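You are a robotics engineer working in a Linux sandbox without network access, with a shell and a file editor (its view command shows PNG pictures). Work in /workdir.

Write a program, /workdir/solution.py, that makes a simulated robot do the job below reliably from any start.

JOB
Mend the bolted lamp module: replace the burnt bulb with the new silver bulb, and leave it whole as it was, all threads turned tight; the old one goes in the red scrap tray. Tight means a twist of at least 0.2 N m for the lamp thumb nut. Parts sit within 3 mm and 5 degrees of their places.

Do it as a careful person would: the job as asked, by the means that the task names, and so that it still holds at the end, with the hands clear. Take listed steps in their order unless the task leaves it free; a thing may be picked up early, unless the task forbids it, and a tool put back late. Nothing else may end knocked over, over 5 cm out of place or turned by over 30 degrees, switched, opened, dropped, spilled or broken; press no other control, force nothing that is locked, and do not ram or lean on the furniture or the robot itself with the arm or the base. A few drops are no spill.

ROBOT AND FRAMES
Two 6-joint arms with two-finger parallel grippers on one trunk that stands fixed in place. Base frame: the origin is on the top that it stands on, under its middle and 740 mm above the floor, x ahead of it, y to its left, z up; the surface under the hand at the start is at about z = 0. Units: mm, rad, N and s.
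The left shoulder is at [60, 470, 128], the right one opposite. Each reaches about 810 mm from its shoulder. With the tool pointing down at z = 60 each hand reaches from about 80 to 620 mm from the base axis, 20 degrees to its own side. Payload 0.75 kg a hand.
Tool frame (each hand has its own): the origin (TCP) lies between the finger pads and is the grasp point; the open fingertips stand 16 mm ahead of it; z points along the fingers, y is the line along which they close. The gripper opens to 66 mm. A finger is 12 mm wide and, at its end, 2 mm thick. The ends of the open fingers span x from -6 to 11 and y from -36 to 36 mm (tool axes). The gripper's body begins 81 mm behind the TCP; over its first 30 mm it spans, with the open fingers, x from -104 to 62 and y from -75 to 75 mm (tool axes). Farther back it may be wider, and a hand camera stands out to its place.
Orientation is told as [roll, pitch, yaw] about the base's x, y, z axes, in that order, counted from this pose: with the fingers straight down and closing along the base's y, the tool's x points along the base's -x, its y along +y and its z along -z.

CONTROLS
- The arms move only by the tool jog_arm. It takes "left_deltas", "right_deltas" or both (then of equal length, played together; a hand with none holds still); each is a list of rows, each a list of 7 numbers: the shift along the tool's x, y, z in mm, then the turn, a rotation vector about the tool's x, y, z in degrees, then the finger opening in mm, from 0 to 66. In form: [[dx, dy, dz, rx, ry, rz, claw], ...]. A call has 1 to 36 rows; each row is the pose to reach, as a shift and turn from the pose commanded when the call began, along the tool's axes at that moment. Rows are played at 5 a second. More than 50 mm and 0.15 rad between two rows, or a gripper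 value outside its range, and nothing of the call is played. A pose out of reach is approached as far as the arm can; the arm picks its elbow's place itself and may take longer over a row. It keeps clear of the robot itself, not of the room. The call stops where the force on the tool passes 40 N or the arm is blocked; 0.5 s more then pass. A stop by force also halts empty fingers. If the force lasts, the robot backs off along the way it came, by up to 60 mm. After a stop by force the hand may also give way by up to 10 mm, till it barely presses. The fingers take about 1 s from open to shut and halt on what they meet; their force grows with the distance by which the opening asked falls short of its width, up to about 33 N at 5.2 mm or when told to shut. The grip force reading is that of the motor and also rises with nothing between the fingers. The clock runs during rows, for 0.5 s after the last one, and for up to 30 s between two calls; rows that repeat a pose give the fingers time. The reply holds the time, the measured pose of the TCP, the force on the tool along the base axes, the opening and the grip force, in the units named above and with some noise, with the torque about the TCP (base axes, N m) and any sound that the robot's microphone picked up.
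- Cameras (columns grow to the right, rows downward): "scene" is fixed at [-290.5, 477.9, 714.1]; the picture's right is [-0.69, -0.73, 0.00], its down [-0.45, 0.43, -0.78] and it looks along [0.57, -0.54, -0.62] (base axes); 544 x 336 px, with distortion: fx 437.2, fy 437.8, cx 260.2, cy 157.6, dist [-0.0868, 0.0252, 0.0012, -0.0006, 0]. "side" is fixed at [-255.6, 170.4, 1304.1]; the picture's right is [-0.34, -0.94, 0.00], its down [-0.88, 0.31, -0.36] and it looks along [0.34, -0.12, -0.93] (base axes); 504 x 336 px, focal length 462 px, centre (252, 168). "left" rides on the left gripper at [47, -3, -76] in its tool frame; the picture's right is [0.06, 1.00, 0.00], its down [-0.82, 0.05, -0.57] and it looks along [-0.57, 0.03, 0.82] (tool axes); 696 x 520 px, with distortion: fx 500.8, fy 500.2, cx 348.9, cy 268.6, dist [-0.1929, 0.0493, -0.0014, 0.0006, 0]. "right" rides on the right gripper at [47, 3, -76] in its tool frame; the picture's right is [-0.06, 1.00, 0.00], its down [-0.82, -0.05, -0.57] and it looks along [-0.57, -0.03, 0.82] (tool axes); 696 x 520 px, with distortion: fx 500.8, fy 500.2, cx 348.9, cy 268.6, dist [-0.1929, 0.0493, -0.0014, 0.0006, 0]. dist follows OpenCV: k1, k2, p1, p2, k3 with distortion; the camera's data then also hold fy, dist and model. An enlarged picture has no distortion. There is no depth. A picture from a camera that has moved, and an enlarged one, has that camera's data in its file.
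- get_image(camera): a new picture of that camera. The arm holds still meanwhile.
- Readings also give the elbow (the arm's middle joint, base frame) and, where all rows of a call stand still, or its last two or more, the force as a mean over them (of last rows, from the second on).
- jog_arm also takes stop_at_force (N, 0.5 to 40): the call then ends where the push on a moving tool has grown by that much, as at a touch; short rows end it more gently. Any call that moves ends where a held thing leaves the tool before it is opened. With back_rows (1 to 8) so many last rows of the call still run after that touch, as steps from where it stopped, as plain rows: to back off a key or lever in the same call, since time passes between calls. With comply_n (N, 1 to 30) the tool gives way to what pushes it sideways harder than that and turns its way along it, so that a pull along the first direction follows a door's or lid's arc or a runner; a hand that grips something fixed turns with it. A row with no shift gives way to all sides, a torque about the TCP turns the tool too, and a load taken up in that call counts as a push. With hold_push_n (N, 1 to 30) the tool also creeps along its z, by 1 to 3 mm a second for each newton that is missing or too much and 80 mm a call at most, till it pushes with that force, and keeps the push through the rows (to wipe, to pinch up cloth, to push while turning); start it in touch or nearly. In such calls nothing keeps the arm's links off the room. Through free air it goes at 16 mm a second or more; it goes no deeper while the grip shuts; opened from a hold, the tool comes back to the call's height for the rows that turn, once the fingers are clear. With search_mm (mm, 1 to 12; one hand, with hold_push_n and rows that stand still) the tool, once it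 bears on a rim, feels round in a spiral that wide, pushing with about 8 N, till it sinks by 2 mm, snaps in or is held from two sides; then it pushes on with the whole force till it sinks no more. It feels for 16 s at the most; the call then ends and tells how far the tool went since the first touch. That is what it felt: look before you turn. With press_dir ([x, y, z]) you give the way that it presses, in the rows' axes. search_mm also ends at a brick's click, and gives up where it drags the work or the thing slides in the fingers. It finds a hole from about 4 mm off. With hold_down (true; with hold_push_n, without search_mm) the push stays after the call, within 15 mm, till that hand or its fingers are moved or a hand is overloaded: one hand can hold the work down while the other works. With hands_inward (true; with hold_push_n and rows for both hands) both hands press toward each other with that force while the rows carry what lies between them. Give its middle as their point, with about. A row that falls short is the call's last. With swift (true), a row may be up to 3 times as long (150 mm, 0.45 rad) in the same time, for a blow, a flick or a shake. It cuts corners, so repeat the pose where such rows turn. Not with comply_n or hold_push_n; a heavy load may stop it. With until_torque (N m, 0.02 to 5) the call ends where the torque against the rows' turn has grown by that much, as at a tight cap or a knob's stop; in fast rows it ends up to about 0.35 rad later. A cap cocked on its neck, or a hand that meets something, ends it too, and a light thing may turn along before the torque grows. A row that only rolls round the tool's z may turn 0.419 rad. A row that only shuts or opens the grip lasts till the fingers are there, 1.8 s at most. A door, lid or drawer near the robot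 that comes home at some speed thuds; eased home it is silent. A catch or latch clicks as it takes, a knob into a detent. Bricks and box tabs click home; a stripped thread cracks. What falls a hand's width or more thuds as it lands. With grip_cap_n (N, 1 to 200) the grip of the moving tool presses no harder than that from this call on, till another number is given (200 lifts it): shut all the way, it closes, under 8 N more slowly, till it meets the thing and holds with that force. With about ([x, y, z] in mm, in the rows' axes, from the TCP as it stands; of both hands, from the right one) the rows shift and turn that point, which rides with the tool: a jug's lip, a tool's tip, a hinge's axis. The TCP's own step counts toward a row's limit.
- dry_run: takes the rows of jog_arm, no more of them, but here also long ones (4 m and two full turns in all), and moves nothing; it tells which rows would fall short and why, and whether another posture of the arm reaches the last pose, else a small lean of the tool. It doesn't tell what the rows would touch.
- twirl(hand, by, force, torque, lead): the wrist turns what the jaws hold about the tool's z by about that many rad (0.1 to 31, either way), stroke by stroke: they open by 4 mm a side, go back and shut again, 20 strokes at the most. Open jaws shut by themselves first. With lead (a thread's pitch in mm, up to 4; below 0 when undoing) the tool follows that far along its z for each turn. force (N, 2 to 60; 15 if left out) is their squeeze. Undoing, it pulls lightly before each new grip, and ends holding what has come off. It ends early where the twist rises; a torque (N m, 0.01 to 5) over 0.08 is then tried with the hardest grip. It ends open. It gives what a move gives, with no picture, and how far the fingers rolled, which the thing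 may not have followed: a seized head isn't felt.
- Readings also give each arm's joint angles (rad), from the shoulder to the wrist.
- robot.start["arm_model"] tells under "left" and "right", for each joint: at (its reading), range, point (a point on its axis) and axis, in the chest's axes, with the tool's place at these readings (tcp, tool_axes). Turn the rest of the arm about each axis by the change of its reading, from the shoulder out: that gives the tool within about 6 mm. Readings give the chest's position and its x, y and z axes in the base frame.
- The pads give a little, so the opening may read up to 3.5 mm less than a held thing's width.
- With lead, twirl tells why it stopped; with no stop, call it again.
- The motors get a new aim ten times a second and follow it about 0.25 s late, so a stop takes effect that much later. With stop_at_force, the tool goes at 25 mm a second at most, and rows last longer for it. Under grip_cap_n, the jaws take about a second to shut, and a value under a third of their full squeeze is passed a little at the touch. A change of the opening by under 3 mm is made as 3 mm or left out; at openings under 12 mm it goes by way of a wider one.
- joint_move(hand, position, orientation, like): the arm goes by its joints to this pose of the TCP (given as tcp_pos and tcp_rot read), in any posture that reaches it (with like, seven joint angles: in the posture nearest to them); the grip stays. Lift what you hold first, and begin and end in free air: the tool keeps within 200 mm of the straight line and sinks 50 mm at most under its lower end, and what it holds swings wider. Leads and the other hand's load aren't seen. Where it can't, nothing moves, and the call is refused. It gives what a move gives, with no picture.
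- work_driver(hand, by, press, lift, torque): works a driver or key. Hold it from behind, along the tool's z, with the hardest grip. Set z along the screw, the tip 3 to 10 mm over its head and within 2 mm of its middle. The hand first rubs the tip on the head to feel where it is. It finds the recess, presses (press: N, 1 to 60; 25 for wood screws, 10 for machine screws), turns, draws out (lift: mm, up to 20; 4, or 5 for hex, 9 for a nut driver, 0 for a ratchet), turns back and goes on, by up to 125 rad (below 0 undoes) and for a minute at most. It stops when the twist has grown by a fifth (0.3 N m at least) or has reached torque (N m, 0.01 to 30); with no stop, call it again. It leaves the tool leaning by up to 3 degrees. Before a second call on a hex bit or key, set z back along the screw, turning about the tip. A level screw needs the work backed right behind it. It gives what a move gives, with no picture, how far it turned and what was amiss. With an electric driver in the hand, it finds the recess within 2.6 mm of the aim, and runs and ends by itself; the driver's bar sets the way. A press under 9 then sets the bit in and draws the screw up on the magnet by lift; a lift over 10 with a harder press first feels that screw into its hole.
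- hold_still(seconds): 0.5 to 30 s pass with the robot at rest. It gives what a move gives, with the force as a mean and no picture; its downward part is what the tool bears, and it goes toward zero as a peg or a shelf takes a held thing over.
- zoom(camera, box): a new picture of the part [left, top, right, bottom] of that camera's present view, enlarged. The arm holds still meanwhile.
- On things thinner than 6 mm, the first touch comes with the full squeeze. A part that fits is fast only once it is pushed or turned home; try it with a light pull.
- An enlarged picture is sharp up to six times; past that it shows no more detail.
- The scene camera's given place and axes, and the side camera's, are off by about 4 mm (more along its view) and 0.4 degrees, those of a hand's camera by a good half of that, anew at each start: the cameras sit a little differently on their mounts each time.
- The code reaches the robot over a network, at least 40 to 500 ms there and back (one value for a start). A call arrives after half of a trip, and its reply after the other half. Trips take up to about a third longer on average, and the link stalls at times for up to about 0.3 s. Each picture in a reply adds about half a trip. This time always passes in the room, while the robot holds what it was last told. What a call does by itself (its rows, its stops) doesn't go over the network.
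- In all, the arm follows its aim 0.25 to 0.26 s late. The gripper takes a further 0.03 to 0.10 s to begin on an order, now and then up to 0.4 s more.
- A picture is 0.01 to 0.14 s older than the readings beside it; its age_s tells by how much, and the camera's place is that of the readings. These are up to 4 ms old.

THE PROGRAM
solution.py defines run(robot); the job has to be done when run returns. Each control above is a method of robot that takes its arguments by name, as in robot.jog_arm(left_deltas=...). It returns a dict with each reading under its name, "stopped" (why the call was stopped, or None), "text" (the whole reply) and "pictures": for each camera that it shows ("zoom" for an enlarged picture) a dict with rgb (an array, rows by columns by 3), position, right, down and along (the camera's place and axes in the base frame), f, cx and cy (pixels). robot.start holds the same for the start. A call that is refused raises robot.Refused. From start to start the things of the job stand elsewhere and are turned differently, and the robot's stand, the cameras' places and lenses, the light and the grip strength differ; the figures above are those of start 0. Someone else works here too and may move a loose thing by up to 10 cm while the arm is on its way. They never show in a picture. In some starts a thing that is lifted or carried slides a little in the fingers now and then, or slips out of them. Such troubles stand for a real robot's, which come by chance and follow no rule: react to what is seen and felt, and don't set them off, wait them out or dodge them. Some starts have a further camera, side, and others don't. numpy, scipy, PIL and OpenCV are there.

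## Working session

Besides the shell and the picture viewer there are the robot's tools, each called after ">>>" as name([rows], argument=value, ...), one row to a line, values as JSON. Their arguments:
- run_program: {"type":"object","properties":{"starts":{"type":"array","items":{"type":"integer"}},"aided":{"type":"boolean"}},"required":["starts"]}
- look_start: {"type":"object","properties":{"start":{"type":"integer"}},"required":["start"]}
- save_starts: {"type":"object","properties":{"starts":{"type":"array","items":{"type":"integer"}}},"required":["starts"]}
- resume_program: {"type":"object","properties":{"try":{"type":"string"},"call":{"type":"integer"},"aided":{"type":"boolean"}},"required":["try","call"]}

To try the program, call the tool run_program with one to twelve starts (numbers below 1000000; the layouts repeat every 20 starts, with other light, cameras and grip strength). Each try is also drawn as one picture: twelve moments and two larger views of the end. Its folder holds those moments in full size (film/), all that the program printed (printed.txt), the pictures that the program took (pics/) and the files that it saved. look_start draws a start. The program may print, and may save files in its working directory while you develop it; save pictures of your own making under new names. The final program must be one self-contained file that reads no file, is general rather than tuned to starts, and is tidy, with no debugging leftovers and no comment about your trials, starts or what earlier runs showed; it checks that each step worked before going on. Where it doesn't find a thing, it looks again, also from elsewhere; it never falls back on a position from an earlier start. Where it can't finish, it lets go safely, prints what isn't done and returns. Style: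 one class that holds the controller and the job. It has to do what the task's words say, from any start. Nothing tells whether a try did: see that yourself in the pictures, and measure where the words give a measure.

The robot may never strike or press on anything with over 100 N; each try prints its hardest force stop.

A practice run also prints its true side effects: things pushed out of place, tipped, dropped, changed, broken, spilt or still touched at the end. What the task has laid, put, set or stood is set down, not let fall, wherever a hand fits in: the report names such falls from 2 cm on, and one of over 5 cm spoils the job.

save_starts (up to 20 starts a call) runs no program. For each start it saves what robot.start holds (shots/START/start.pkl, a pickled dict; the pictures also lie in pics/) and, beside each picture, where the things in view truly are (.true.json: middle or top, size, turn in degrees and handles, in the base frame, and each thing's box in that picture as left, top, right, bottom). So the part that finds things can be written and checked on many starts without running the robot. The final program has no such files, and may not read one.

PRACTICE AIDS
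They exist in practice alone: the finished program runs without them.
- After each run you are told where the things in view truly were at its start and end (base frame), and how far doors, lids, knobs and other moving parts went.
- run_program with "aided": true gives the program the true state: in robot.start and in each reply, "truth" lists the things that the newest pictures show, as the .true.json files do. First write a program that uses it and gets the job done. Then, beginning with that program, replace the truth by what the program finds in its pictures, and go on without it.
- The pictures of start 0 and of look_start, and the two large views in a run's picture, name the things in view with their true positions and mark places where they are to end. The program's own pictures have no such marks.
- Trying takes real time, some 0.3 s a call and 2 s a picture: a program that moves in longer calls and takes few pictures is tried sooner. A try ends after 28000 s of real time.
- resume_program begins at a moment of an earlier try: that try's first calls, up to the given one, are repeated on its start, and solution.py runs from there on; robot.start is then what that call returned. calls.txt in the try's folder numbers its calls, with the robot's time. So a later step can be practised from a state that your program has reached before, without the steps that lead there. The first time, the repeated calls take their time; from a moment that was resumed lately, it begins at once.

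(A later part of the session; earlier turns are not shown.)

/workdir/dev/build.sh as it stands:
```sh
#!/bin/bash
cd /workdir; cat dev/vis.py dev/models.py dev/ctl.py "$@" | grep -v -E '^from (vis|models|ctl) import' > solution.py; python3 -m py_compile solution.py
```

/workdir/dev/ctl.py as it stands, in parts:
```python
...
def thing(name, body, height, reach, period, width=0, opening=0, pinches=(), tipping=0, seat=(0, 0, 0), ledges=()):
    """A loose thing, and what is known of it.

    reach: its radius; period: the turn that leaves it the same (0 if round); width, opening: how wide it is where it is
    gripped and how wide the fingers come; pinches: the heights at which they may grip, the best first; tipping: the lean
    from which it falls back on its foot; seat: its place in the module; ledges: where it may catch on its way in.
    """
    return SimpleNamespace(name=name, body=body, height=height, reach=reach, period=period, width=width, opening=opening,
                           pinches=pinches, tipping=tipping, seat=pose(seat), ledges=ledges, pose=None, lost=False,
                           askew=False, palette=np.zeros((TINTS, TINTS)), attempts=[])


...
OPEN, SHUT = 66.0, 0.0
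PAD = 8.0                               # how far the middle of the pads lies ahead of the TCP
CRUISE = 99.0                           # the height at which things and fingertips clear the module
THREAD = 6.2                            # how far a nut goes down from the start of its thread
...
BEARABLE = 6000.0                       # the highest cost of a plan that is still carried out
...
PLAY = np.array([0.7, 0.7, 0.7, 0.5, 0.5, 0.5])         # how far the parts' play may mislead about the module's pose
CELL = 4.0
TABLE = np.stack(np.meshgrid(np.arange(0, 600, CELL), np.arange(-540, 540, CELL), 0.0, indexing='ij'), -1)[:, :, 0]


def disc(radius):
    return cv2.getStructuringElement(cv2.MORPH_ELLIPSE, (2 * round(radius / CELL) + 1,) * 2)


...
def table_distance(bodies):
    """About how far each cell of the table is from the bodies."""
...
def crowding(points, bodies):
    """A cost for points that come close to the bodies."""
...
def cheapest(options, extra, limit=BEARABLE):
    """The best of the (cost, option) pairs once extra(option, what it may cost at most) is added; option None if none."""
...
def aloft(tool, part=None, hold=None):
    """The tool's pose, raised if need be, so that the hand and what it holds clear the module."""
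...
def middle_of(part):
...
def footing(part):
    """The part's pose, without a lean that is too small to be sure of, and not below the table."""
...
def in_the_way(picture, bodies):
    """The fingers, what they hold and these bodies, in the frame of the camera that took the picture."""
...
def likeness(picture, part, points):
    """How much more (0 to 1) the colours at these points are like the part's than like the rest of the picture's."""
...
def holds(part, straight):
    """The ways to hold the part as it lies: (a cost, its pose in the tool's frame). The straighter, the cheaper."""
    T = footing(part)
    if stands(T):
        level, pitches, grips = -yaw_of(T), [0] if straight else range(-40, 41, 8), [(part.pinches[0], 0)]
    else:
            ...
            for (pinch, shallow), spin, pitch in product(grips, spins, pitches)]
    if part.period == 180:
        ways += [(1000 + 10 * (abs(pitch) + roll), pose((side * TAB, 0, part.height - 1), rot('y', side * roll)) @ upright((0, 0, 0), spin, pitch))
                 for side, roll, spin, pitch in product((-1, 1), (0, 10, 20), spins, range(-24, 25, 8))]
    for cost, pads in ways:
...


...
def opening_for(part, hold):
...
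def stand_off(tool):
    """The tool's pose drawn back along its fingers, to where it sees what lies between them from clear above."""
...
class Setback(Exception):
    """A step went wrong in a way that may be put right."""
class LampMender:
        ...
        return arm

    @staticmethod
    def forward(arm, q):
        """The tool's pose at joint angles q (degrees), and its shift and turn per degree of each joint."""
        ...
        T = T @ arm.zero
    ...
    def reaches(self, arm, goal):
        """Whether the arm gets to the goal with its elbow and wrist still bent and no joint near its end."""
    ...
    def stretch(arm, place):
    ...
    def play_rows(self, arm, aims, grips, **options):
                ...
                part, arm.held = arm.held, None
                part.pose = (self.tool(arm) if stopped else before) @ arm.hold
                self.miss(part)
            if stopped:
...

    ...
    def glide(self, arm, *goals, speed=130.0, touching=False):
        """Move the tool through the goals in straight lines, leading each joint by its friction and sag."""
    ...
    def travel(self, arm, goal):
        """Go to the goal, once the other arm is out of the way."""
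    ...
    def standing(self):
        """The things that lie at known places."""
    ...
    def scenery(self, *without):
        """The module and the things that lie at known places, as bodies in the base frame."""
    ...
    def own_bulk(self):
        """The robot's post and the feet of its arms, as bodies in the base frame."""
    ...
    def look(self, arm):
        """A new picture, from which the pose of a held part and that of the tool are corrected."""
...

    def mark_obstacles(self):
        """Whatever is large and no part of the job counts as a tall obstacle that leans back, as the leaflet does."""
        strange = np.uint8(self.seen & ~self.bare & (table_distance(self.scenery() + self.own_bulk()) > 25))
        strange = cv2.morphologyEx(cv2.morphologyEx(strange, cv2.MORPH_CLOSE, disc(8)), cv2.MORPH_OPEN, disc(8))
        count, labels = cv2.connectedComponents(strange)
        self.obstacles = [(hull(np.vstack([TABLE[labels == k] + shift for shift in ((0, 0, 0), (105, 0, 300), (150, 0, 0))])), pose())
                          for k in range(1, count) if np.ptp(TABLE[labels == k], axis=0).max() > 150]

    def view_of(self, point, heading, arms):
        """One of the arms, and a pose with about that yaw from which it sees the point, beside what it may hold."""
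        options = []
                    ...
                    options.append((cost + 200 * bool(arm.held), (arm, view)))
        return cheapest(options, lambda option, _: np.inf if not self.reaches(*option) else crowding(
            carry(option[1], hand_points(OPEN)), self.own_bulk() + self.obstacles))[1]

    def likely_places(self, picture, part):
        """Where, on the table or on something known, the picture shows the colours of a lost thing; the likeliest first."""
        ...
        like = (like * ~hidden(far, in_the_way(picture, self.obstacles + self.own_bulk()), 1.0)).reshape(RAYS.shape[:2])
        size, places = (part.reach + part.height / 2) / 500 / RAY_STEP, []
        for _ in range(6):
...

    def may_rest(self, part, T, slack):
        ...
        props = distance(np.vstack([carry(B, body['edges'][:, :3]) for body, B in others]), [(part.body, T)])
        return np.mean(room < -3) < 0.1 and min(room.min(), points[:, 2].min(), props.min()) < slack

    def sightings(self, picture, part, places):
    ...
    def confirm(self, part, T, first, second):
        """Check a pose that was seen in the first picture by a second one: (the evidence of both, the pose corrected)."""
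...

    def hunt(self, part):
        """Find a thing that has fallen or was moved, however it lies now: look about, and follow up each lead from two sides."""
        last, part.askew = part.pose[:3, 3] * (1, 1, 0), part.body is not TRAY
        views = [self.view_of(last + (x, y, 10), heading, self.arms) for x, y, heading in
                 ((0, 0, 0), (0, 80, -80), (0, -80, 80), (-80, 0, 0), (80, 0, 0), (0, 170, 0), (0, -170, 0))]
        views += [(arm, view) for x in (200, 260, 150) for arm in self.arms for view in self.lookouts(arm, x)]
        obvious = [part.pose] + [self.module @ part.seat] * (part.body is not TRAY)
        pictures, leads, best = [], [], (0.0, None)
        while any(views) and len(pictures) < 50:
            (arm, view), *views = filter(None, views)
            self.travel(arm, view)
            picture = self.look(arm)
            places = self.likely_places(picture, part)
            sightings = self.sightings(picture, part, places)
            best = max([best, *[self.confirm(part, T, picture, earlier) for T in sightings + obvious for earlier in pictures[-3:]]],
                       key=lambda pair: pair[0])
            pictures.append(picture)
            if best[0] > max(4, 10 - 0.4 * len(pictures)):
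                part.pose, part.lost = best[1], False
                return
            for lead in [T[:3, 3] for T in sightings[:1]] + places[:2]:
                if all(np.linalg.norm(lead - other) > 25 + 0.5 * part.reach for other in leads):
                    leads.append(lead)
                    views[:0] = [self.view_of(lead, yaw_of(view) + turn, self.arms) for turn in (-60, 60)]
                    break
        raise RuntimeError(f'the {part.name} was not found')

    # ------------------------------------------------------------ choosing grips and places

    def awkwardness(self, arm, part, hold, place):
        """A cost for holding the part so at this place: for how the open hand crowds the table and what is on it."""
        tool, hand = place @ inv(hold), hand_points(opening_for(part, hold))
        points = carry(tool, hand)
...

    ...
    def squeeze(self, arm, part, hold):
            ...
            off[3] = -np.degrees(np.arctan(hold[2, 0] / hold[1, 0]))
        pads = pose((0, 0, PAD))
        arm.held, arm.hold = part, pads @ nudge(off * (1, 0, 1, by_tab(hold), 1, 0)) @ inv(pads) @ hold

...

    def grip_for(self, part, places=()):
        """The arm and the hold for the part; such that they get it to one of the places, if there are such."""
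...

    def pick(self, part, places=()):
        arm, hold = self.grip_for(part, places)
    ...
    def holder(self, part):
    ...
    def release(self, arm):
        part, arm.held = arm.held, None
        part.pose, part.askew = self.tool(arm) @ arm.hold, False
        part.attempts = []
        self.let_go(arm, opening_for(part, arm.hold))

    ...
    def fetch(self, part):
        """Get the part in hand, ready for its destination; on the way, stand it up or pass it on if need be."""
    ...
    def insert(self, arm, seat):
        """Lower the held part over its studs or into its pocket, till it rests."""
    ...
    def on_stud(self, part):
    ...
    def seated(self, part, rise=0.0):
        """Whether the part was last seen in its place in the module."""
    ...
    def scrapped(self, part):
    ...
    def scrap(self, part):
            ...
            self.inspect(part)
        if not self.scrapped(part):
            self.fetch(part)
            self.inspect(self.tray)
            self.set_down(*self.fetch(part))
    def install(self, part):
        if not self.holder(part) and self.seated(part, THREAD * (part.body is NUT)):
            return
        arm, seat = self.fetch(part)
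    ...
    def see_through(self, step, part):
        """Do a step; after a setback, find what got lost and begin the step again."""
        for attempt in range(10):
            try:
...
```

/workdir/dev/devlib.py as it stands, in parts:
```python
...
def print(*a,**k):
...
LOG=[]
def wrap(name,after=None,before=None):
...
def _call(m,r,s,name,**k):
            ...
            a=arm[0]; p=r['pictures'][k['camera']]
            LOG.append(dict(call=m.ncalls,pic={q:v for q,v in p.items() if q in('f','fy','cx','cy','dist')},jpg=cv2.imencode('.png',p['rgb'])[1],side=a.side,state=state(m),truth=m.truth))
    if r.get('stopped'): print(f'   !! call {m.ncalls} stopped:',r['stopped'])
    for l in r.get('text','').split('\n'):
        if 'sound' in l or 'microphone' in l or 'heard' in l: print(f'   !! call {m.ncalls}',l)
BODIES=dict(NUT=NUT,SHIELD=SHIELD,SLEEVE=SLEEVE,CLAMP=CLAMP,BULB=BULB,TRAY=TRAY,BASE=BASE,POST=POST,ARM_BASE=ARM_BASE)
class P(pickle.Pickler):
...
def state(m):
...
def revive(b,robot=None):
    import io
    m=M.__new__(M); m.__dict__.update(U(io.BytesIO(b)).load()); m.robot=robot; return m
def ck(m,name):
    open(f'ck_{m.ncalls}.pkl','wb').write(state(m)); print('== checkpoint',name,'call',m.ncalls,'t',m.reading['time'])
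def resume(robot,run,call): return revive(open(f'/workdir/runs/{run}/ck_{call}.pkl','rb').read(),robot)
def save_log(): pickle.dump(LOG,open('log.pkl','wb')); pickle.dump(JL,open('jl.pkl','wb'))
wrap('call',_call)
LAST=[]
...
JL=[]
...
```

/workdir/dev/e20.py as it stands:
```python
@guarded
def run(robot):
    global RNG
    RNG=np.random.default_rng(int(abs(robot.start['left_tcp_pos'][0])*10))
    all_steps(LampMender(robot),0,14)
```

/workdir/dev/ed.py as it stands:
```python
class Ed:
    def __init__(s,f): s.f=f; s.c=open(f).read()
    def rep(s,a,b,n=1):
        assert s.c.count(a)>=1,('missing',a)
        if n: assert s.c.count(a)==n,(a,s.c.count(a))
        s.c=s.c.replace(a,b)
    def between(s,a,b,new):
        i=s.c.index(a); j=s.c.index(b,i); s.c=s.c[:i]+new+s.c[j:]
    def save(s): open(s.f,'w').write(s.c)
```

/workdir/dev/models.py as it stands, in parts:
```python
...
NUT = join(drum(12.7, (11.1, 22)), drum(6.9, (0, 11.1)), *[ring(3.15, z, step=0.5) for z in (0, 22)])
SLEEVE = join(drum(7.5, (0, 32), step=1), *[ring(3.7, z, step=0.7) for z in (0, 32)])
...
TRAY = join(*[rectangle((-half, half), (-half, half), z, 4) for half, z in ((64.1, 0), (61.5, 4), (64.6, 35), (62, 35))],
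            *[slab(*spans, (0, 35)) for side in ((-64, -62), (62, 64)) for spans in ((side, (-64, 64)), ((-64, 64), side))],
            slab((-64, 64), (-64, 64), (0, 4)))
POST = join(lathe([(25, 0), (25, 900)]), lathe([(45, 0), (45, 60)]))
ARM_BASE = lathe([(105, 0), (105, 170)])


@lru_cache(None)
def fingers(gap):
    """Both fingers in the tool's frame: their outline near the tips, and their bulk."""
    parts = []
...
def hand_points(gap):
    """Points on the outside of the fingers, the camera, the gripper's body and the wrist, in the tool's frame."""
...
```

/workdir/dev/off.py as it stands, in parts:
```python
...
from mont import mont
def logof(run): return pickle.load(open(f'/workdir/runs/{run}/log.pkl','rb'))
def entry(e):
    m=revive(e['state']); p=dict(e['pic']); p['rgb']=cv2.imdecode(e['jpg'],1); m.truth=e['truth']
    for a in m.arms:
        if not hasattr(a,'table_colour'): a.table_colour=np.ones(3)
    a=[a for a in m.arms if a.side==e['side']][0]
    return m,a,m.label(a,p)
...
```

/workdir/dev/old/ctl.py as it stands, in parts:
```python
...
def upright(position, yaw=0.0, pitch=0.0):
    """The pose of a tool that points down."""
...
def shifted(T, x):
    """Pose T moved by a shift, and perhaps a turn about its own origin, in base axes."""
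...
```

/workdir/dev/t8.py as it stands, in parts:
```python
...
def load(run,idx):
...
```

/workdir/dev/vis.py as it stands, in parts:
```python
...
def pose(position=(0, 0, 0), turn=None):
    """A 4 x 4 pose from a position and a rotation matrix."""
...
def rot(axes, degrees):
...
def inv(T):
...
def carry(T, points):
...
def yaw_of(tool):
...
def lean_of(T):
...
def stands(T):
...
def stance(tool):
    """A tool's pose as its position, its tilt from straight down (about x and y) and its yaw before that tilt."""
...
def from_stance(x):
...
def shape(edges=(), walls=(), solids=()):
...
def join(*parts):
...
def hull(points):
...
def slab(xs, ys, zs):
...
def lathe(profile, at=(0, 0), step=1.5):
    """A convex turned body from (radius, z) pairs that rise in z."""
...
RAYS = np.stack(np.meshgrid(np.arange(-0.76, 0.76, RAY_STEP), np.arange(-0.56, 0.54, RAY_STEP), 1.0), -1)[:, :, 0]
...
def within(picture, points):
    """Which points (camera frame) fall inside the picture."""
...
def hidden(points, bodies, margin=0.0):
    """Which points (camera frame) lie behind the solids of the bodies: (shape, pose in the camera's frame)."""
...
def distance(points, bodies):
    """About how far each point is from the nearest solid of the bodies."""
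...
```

View /workdir/view/m.png

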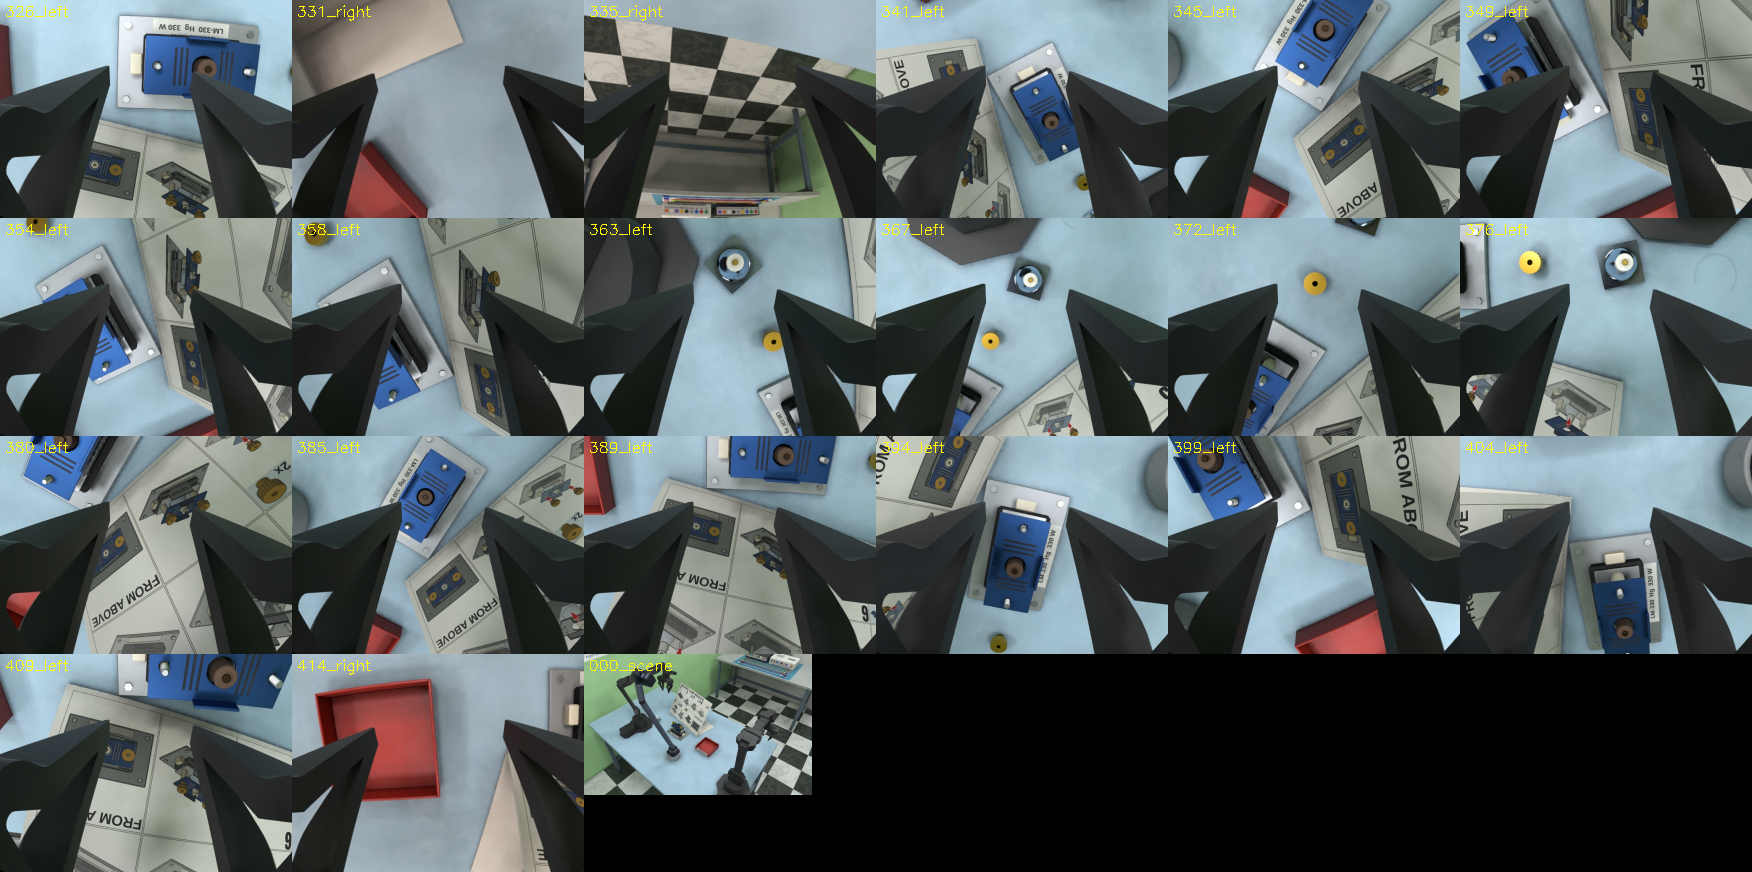

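```bash
cd /workdir && cp dev/ctl.py dev/old/ctl_029.py && cp dev/models.py dev/old/models_029.py && python3 - <<'E'
import sys; sys.path.insert(0,'dev')
from ed import Ed
e=Ed('dev/models.py')
e.rep("""ARM_BASE = lathe([(105, 0), (105, 170)])
""","""ARM_BASE = lathe([(105, 0), (105, 170)])
# The gripper's rail and its two cameras in the tool's frame, with the space that they sweep as the hand comes in.
HAND = join(slab((-35, 35), (-75, 75), (-240, -78)), slab((28, 64), (-13, 13), (-240, -68)),
            slab((-115, -35), (-25, 25), (-240, -90)))
END_FOR_END = pose((0, 0, 32), rot('x', 180))      # leaves a sleeve the same
""")
e.save()
e=Ed('dev/ctl.py')
e.rep("""pose=None, lost=False,
                           askew=False,""","""pose=None, lost=False,
                           askew=False, fell=False,""")
e.rep("""    if part.period == 180:
        ways += [(1000""","""    if part.body is SLEEVE and not stands(T):
        ways += [(cost, END_FOR_END @ upright((0, 0, 0), -2 * level) @ DOWN4 @ pads) for cost, pads in ways]
    if part.period == 180:
        ways += [(1000""".replace("upright((0, 0, 0), -2 * level) @ DOWN4 @ pads","pose(turn=rot('z', -2 * level)) @ pads"))
e.rep("""                part.pose = (self.tool(arm) if stopped else before) @ arm.hold
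""","""                part.pose, part.fell = (self.tool(arm) if stopped else before) @ arm.hold, True
""")
e.between("    def mark_obstacles(self):","    def view_of(",'''    def mark_obstacles(self):
        """Whatever is large and no part of the job, and all beyond the mapped table, counts as a tall obstacle."""
        strange = np.uint8(self.seen & ~self.bare & (table_distance(self.scenery() + self.own_bulk()) > 25))
        strange = cv2.morphologyEx(cv2.morphologyEx(strange, cv2.MORPH_CLOSE, disc(8)), cv2.MORPH_OPEN, disc(8))
        count, labels = cv2.connectedComponents(strange)
        feet = [TABLE[labels == k] for k in range(1, count) if np.ptp(TABLE[labels == k], axis=0).max() > 150]
        feet.append(np.array([(TABLE[self.seen][:, 0].max(), y, 0) for y in (-900, 900)]))
        self.obstacles = [(hull(np.vstack([foot + shift for shift in LEANING])), pose()) for foot in feet]

''')
e.rep("""CELL = 4.0
""","""LEANING = ((0, 0, 0), (105, 0, 300), (400, 0, 0))        # an obstacle is taken to lean back, as the leaflet does
CELL = 4.0
""")
e.rep("""np.inf if not self.reaches(*option) else crowding(
""","""np.inf if not self.reaches(*option) else 20 * crowding(
""")
e.between("    def likely_places(self","        size, places =",'''    def twins(self, part):
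        return [other for other in self.standing() if other.name == part.name and other is not part]

    def likely_places(self, picture, part):
        """Where, on the table or on something known, the picture shows the colours of a lost thing; the likeliest first."""
        far, others = 900 * RAYS.reshape(-1, 3), self.scenery(part)
        eye, ends = inv(picture['view'])[:3, 3], carry(inv(picture['view']), far)
        x, y, _ = (eye + (ends - eye) * eye[2] / np.maximum(eye[2] - ends[:, 2:], 1)).T
        barred = self.obstacles + self.own_bulk() + [(twin.body, twin.pose) for twin in self.twins(part)]
        like = likeness(picture, part, far) * (1 - 0.6 * hidden(far, in_the_way(picture, others), 1.0))
        like *= within(picture, far) & (x > -120) & (np.abs(y) < 560)
        like *= ~hidden(carry(picture['view'], np.c_[x, y, 0 * x]), in_the_way(picture, barred), 3.0)
        like = like.reshape(RAYS.shape[:2])
''')
e.rep("""        return np.mean(room < -3) < 0.1 and min(room.min(), points[:, 2].min(), props.min()) < slack
""","""        apart = all(np.linalg.norm(carry(T, (0, 0, part.height / 2)) - middle_of(twin)) > 1.5 * part.reach
                    for twin in self.twins(part))
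        return apart and np.mean(room < -3) < 0.1 and min(room.min(), points[:, 2].min(), props.min()) < slack
""")
e.between("    def hunt(self, part):","    # ------------------------------------------------------------ choosing grips",'''    def hunt(self, part):
        """Find a thing that has fallen or was moved, however it lies now.

        The hands look all over the table, nearest first, and follow up each new lead from two sides.
        """
        last, part.askew = part.pose[:3, 3] * (1, 1, 0), part.body is not TRAY
        stops = [(last + (x, y, 10), -y, 0) for x, y in ((0, 0), (0, 80), (0, -80), (-80, 0), (80, 0))]
        stops += [(point, 0, 0) for point in sorted(SWEEP, key=lambda point: np.linalg.norm(point - last))]
        obvious = [part.pose] + [self.module @ part.seat] * (part.body is not TRAY)
        earlier, leads, best, demand = [], [], (0.0, None), 10.0
        while stops and best[0] < demand:
            point, heading, depth = stops.pop(0)
            arm, view = self.view_of(point, heading, self.arms) or (None, None)
            if not arm:
                continue
            self.travel(arm, view)
            picture = self.look(arm)
            places = self.likely_places(picture, part)
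            sightings = self.sightings(picture, part, places)
            best = max([best, *[self.confirm(part, T, picture, other) for T in sightings + obvious for other in earlier]],
                       key=lambda pair: pair[0])
            earlier, demand = earlier[-2:] + [picture], max(7, demand - 0.4)
            fresh = [lead for lead in [T[:3, 3] for T in sightings[:1]] + places[:2]
                     if all(np.linalg.norm(lead - other) > 25 + 0.5 * part.reach for other in leads)]
            if fresh and depth < 2 and len(leads) < 16:
                leads.append(fresh[0])
                stops[:0] = [(fresh[0], yaw_of(view) + turn, depth + 1) for turn in (-60, 60)]
        if best[0] < 4:
            raise RuntimeError(f'the {part.name} was not found')
        part.pose, part.lost = best[1], False

''')
e.rep("""

def disc(radius):""","""SWEEP = np.array(list(product((0, 130, 260, 390), range(-390, 391, 130), [10])))      # where a lost thing is looked for


def disc(radius):""")
e.between("    def awkwardness(self","    @staticmethod\n    def wrist_cost",'''    def hindrance(self, arm, part, tool, opening, *also):
        """A cost for how the hand, beside the part, crowds the table and what is on it; it must reach these poses also."""
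        hand, others = hand_points(opening), self.scenery(part)
        points = carry(tool, hand)
        cost = 100 * (np.maximum(2.4 - 0.09 * hand[:, 2] - points[:, 2], 0) ** 2).sum()
        if cost > BEARABLE or not all(self.reaches(arm, T) for T in (aloft(stand_off(tool)), *also, tool)):
            return np.inf
        edges = np.vstack([carry(T, body['edges'][::3, :3]) for body, T in others])
        return cost + crowding(points, others + self.own_bulk() + self.obstacles) + 10 * crowding(edges, [(HAND, tool)])

    def awkwardness(self, arm, part, hold, place):
        """A cost for holding the part so at this place."""
        tool = place @ inv(hold)
        return self.hindrance(arm, part, tool, opening_for(part, hold), aloft(tool, part, hold))

''')
e.rep("""        pads = pose((0, 0, PAD))
        arm.held, arm.hold = part,""","""        if part.body is SLEEVE and hold[2, 2] > 0:
            hold = hold @ END_FOR_END
        pads = pose((0, 0, PAD))
        arm.held, arm.hold = part,""")
e.between("    def grip_for(self","    def pick(self",'''    def shove(self, part):
        """Push a fallen thing, with the shut fingers, to where it has more room."""
        points = carry(footing(part), part.body['edges'][::3, :3])
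        others, middle, options = self.scenery(part) + self.own_bulk() + self.obstacles, points.mean(0), []
        centre = np.r_[middle[:2], max(middle[2] - 5, 3) + FINGERTIP]
        for heading in range(0, 360, 15):
            way = rot('z', heading)[:, 0]
            room = [distance(points + far * way, others).min() for far in range(0, 61, 10)]
            behind = centre + (((points - middle) @ way).min() - 12) * way
            if min(room) > min(room[0], 0) - 2:
                options += [(20 * max(40 - room[-1], 0) + self.stretch(arm, centre) + abs(yaw),
                             (arm, [upright(behind + far * way, yaw) for far in (0, 35, 70)]))
                            for arm in self.arms for yaw in range(-120, 121, 30)]
        option = cheapest(options, lambda option, _: sum(self.hindrance(option[0], part, T, SHUT) for T in option[1]))[1]
        if option:
            arm, (start, *_, end) = option
            arm.grip, part.attempts = SHUT, []
            self.travel(arm, stand_off(start))
            self.look(arm)
            self.glide(arm, start, end, speed=25, touching=True)
            self.glide(arm, stand_off(self.tool(arm)), speed=50, touching=True)
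            part.pose = shifted(part.pose, 0.7 * (end - start)[:3, 3])

    def grip_for(self, part, places=()):
        """The arm and the hold for the part; such that they get it to one of the places, if there are such."""
        plan = (places and stands(part.pose) and self.plan(part, places)) or self.plan(part)
        loose = part.askew and not self.on_stud(part) and not self.seated(part)
        if plan and not (loose and len(part.attempts) % 7 == 6):
            return plan
        part.lost = True
        if loose:
            part.attempts += part.attempts[-1:]
            self.shove(part)
        raise Setback(f'the {part.name} cannot be gripped where it lies')

''')
e.rep("""CRUISE = 99.0 ""","""FINGERTIP = 16.0                        # and how far the fingertips do
CRUISE = 99.0 """)
e.rep("""        part.pose, part.askew = self.tool(arm) @ arm.hold, False
        part.attempts = []
""","""        part.pose, part.askew, part.fell, part.attempts = self.tool(arm) @ arm.hold, False, False, []
""")
e.rep("""        if not self.scrapped(part):
            self.fetch(part)
""","""        if not self.scrapped(part) or (part.fell and len(part.attempts) < 4 and self.plan(part)):
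            self.fetch(part)
""")
e.rep("""        if not self.holder(part) and self.seated(part, THREAD * (part.body is NUT)):
""","""        if not self.holder(part) and not part.fell and self.seated(part, THREAD * (part.body is NUT)):
""")
e.rep("for attempt in range(10):","for attempt in range(24):")
e.save()
e=Ed('dev/devlib.py')
e.rep("POST=POST,","POST=POST,HAND=HAND,")
e.rep("JL=[]\n","wrap('shove',None,lambda m,part: print(' reach SHOVE',part.name,part.pose[:3,3]))\nJL=[]\n")
e.rep("m.robot=robot; return m","m.robot=robot\n    for t in m.things: t.fell=getattr(t,'fell',False)\n    return m")
e.save()
E
cat > dev/t14.py <<'E'
from off import *
import time
np.set_printoptions(precision=1)
def st(run,call):
    m=revive(open(f'/workdir/runs/{run}/ck_{call}.pkl','rb').read()); m.mark_obstacles(); return m
for run,call,k in (('029_start313',316,None),('029_start316',706,None),('029_start303',375,None),('029_start308',284,None),('029_start308',302,None),('029_start308',357,None)):
    m=st(run,call); part=[t for t in m.things if t.askew][0]; part.lost=False
    t=time.process_time(); r=m.plan(part)
    print(run,call,part.name,'lean',round(lean_of(part.pose)),r and (r[0].side,stance(footing(part)@inv(r[1])),r[1][2,2].round(2),r[1][:3,3]))
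    if not r:
        m.travel=lambda a,T: print('travel',a.side,stance(T)); m.look=lambda a:None; m.glide=lambda a,*g,**k: print('glide',[stance(x) for x in g]); m.shove(part); print(time.process_time()-t)
E
python3 dev/t14.py
```

```text
  plan 1.2s left
029_start313 316 spacer sleeve lean 89 ('left', array([241.9,  89.9,  19.2,   6.5, -12.8,  26.9]), np.float64(-0.26), array([-7.7,  0. , 14.1]))
  plan 0.5s left
029_start316 706 spacer sleeve lean 77 ('left', array([269.8, 128.8,  14.9, -42.6,  -2.5,  93.4]), np.float64(0.5), array([-6.9, -0. ,  4. ]))
  plan 0.5s left
029_start303 375 new bulb lean 101 ('left', array([200.9,  79.8,  24.6,  10.7,   2.3, -77.7]), np.float64(-0.0), array([47., -0.,  8.]))
  plan 0.5s left
029_start308 284 spacer sleeve lean 90 ('left', array([267.5, 213.5,  18.8, -12.9, -15.8, -39.2]), np.float64(0.34), array([7.5, 0. , 9.3]))
  plan 0.5s left
029_start308 302 spacer sleeve lean 88 ('left', array([268.3, 214.6,  18.9, -13.7, -16.7, -39.4]), np.float64(0.34), array([7.5, 0. , 9.3]))
  plan 1.7s None
029_start308 357 bulb clamp lean 163 None
 reach SHOVE bulb clamp [300.5  55.3  31.7]
2.516648044000001
```

```bash
cd /workdir && python3 - <<'E'
import sys; sys.path.insert(0,'dev')
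from ed import Ed
e=Ed('dev/ctl.py')
e.between("        centre = np.r_[middle[:2], max(middle[2] - 5, 3) + FINGERTIP]","        option = cheapest(options, lambda option, _: sum(self.hindrance",'''        centre = np.r_[middle[:2], max(middle[2] - 5, 4)]
        tilts = [(0, 0)] + [25 * rot('z', heading)[:2, 0] for heading in range(0, 360, 45)]
        for heading in range(0, 360, 15):
            way = rot('z', heading)[:, 0]
            room = [distance(points + far * way, others).min() for far in range(0, 61, 10)]
            behind = centre + (((points - middle) @ way).min() - 12) * way
            if min(room) < min(room[0], 0) - 2:
                continue
            for arm, tilt, yaw in product(self.arms, tilts, range(-120, 121, 30)):
                start = from_stance(np.r_[behind, tilt, yaw]) @ pose((0, 0, -FINGERTIP))
                cost = 20 * max(40 - room[-1], 0) + self.stretch(arm, centre) + abs(yaw) + 8 * np.hypot(*tilt)
                options.append((cost, (arm, [shifted(start, far * way) for far in (0, 35, 70)])))
''')
e.save()
E
python3 dev/t14.py | tail -6
```

```text
029_start308 357 bulb clamp lean 163 None
 reach SHOVE bulb clamp [300.5  55.3  31.7]
travel left [269.7  91.6 115.8  17.7 -17.7   0. ]
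glide [array([295.8, 117.8,  36.4,  17.7, -17.7,   0. ]), array([295.8,  47.8,  36.4,  17.7, -17.7,   0. ])]
glide [array([263.6, 105.1, 159. , -25.9, -15.4,  98.1])]
2.624223790000001
```

```bash
cd /workdir && python3 - <<'E'
import sys; sys.path.insert(0,'dev')
from ed import Ed
e=Ed('dev/devlib.py')
e.rep("""            LOG.append(dict(call=m.ncalls,pic={q:v for q,v in p.items() if q in('f','fy','cx','cy','dist')},jpg=cv2.imencode('.png',p['rgb'])[1],side=a.side,state=state(m),truth=m.truth))
""","""            LOG.append(0)
            with open('log.pkl','ab') as f: pickle.dump(dict(call=m.ncalls,pic={q:v for q,v in p.items() if q in('f','fy','cx','cy','dist')},jpg=cv2.imencode('.png',p['rgb'])[1],side=a.side,state=state(m),truth=m.truth),f)
""")
e.rep("def save_log(): pickle.dump(LOG,open('log.pkl','wb')); pickle.dump(JL,open('jl.pkl','wb'))","def save_log():\n    import resource; pickle.dump(JL,open('jl.pkl','wb')); print('MEM',resource.getrusage(0).ru_maxrss//1024,'MB cpu',round(_time.process_time()))")
e.save()
e=Ed('dev/off.py')
e.rep("def logof(run): return pickle.load(open(f'/workdir/runs/{run}/log.pkl','rb'))","""def logof(run):
    f=open(f'/workdir/runs/{run}/log.pkl','rb'); L=[]
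    try:
        while 1: L.append(pickle.load(f))
    except (EOFError,pickle.UnpicklingError): pass
    return L[0] if isinstance(L[0],list) else L""")
e.save()
E
rm -rf runs/0[01]*/log.pkl; dev/build.sh dev/devlib.py dev/chaos.py dev/e20.py
```

```text
(no output)
```

>>> run_program(starts=[303,308,312,313,319], aided=true)

```text
start 303: the program ran to its end; ended at 2070 s after 721 calls; force stops 0; side effects: none; picture: runs/031_start303/film.png
truly, at the start (base frame, mm): new silver bulb middle [128.0, 69.0, 28.0], turned -150.0 degrees; bulb clamp middle [250.0, -50.0, 39.0], turned -90.0 degrees; heat shield middle [250.0, -50.0, 72.0], turned -90.0 degrees; spacer sleeve middle [250.0, -92.0, 49.0], turned -90.0 degrees; lamp thumb nut middle [250.0, -8.0, 79.0], turned -90.0 degrees; lamp thumb nut middle [250.0, -92.0, 79.0], turned -90.0 degrees; burnt bulb middle [250.0, -50.0, 52.0], turned -90.0 degrees; red scrap tray top [270.0, -340.0, 4.0], turned -90.0 degrees; red scrap tray middle [270.0, -340.0, 18.0], turned -90.0 degrees; lamp module leaflet middle [508.0, -76.0, 133.0], turned -106.0 degrees
truly, at the end (base frame, mm): new silver bulb middle [250.0, -50.0, 52.0], turned -90.0 degrees; bulb clamp middle [250.0, -49.0, 39.0], turned -90.0 degrees; heat shield middle [250.0, -50.0, 73.0], turned -90.0 degrees; spacer sleeve middle [250.0, -8.0, 49.0], turned -126.0 degrees; spacer sleeve middle [249.0, -92.0, 49.0], turned -106.0 degrees; lamp thumb nut middle [246.0, 99.0, 11.0], turned -35.0 degrees; lamp thumb nut middle [250.0, -92.0, 85.0], turned -53.0 degrees; burnt bulb middle [269.0, -342.0, 32.0], turned -90.0 degrees; red scrap tray top [270.0, -340.0, 4.0], turned -90.0 degrees; red scrap tray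 middle [270.0, -340.0, 18.0], turned -90.0 degrees

start 308: the program ran to its end; ended at 1750 s after 598 calls; force stops 0; side effects: none; picture: runs/031_start308/film.png
truly, at the start (base frame, mm): new silver bulb middle [165.0, -34.0, 28.0], turned 7.0 degrees; bulb clamp middle [200.0, 100.0, 39.0], turned -90.0 degrees; heat shield middle [200.0, 100.0, 72.0], turned -90.0 degrees; spacer sleeve middle [200.0, 58.0, 49.0], turned -90.0 degrees; lamp thumb nut middle [200.0, 142.0, 79.0], turned -90.0 degrees; lamp thumb nut middle [200.0, 58.0, 79.0], turned -90.0 degrees; burnt bulb middle [200.0, 100.0, 52.0], turned -90.0 degrees; red scrap tray top [220.0, -190.0, 4.0], turned -90.0 degrees; lamp module leaflet middle [412.0, 230.0, 133.0], turned -85.0 degrees; red scrap tray middle [220.0, -190.0, 18.0], turned -90.0 degrees
truly, at the end (base frame, mm): new silver bulb middle [200.0, 100.0, 52.0], turned -90.0 degrees; bulb clamp middle [200.0, 100.0, 39.0], turned 90.0 degrees; heat shield middle [200.0, 99.0, 73.0], turned -90.0 degrees; spacer sleeve middle [200.0, 58.0, 49.0], turned -67.0 degrees; lamp thumb nut middle [200.0, 142.0, 85.0], turned 8.0 degrees; lamp thumb nut middle [218.0, 243.0, 11.0], turned -47.0 degrees; burnt bulb middle [218.0, -189.0, 32.0], turned -120.0 degrees; red scrap tray top [220.0, -190.0, 4.0], turned -90.0 degrees; red scrap tray middle [220.0, -190.0, 18.0], turned -90.0 degrees; lamp module leaflet middle [414.0, 231.0, 133.0], turned -85.0 degrees

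start 312: the program ran to its end; ended at 2237 s after 915 calls; force stops 0; side effects: none; picture: runs/031_start312/film.png
truly, at the start (base frame, mm): new silver bulb middle [195.0, 403.0, 28.0], turned -165.0 degrees; bulb clamp middle [200.0, 150.0, 39.0], turned -90.0 degrees; heat shield middle [200.0, 150.0, 72.0], turned -90.0 degrees; lamp thumb nut middle [200.0, 192.0, 79.0], turned -90.0 degrees; lamp thumb nut middle [200.0, 108.0, 79.0], turned -90.0 degrees; burnt bulb middle [200.0, 150.0, 52.0], turned -90.0 degrees; red scrap tray top [220.0, -140.0, 4.0], turned -90.0 degrees; lamp module leaflet middle [399.0, 182.0, 133.0], turned -102.0 degrees; red scrap tray middle [220.0, -140.0, 18.0], turned -90.0 degrees
truly, at the end (base frame, mm): new silver bulb middle [200.0, 150.0, 52.0], turned -180.0 degrees; bulb clamp middle [201.0, 149.0, 39.0], turned 90.0 degrees; heat shield middle [200.0, 149.0, 73.0], turned 90.0 degrees; spacer sleeve middle [200.0, 191.0, 49.0], turned -71.0 degrees; lamp thumb nut middle [196.0, 299.0, 11.0], turned -169.0 degrees; lamp thumb nut middle [200.0, 108.0, 85.0], turned 158.0 degrees; burnt bulb middle [220.0, -142.0, 32.0], turned 180.0 degrees; red scrap tray top [220.0, -140.0, 4.0], turned -90.0 degrees; lamp module leaflet middle [399.0, 182.0, 133.0], turned -102.0 degrees; red scrap tray middle [220.0, -140.0, 18.0], turned -90.0 degrees

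start 313: the program ran to its end; ended at 2380 s after 890 calls; force stops 0; side effects: none; picture: runs/031_start313/film.png
truly, at the start (base frame, mm): new silver bulb middle [191.0, 192.0, 28.0], turned -39.0 degrees; bulb clamp middle [100.0, 50.0, 39.0], turned -90.0 degrees; heat shield middle [100.0, 50.0, 72.0], turned -90.0 degrees; spacer sleeve middle [100.0, 92.0, 49.0], turned -90.0 degrees; lamp thumb nut middle [100.0, 92.0, 79.0], turned -90.0 degrees; lamp thumb nut middle [100.0, 8.0, 79.0], turned -90.0 degrees; burnt bulb middle [100.0, 50.0, 52.0], turned -90.0 degrees; red scrap tray top [120.0, -240.0, 4.0], turned -90.0 degrees; lamp module leaflet middle [381.0, -83.0, 133.0], turned -80.0 degrees; red scrap tray middle [120.0, -240.0, 18.0], turned -90.0 degrees
truly, at the end (base frame, mm): new silver bulb middle [100.0, 50.0, 52.0], turned 0.0 degrees; bulb clamp middle [101.0, 51.0, 39.0], turned 90.0 degrees; heat shield middle [101.0, 50.0, 73.0], turned -90.0 degrees; spacer sleeve middle [100.0, 91.0, 49.0], turned -134.0 degrees; lamp thumb nut middle [96.0, 212.0, 11.0], turned 3.0 degrees; lamp thumb nut middle [100.0, 8.0, 85.0], turned -83.0 degrees; burnt bulb middle [121.0, -242.0, 32.0], turned -90.0 degrees; red scrap tray top [120.0, -240.0, 4.0], turned -90.0 degrees; red scrap tray middle [120.0, -240.0, 18.0], turned -90.0 degrees; lamp module leaflet middle [382.0, -84.0, 133.0], turned -81.0 degrees

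start 319: the program ran to its end; ended at 1470 s after 537 calls; force stops 0; side effects: none; picture: runs/031_start319/film.png
truly, at the start (base frame, mm): new silver bulb middle [245.0, 222.0, 28.0], turned -134.0 degrees; bulb clamp middle [300.0, 50.0, 39.0], turned -90.0 degrees; heat shield middle [300.0, 50.0, 72.0], turned -90.0 degrees; spacer sleeve middle [300.0, 92.0, 49.0], turned -90.0 degrees; lamp thumb nut middle [300.0, 92.0, 79.0], turned -90.0 degrees; lamp thumb nut middle [300.0, 8.0, 79.0], turned -90.0 degrees; burnt bulb middle [300.0, 50.0, 52.0], turned -90.0 degrees; red scrap tray top [320.0, -240.0, 4.0], turned -90.0 degrees; lamp module leaflet middle [536.0, -52.0, 133.0], turned -80.0 degrees; red scrap tray middle [320.0, -240.0, 18.0], turned -90.0 degrees
truly, at the end (base frame, mm): new silver bulb middle [300.0, 50.0, 52.0], turned -90.0 degrees; bulb clamp middle [300.0, 51.0, 39.0], turned -90.0 degrees; heat shield middle [300.0, 49.0, 73.0], turned 90.0 degrees; spacer sleeve middle [300.0, 91.0, 49.0], turned 43.0 degrees; lamp thumb nut middle [181.0, 87.0, 11.0], turned -37.0 degrees; lamp thumb nut middle [300.0, 8.0, 85.0], turned -24.0 degrees; burnt bulb middle [321.0, -240.0, 32.0], turned -120.0 degrees; red scrap tray top [320.0, -240.0, 4.0], turned -90.0 degrees; red scrap tray middle [320.0, -240.0, 18.0], turned -90.0 degrees
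```

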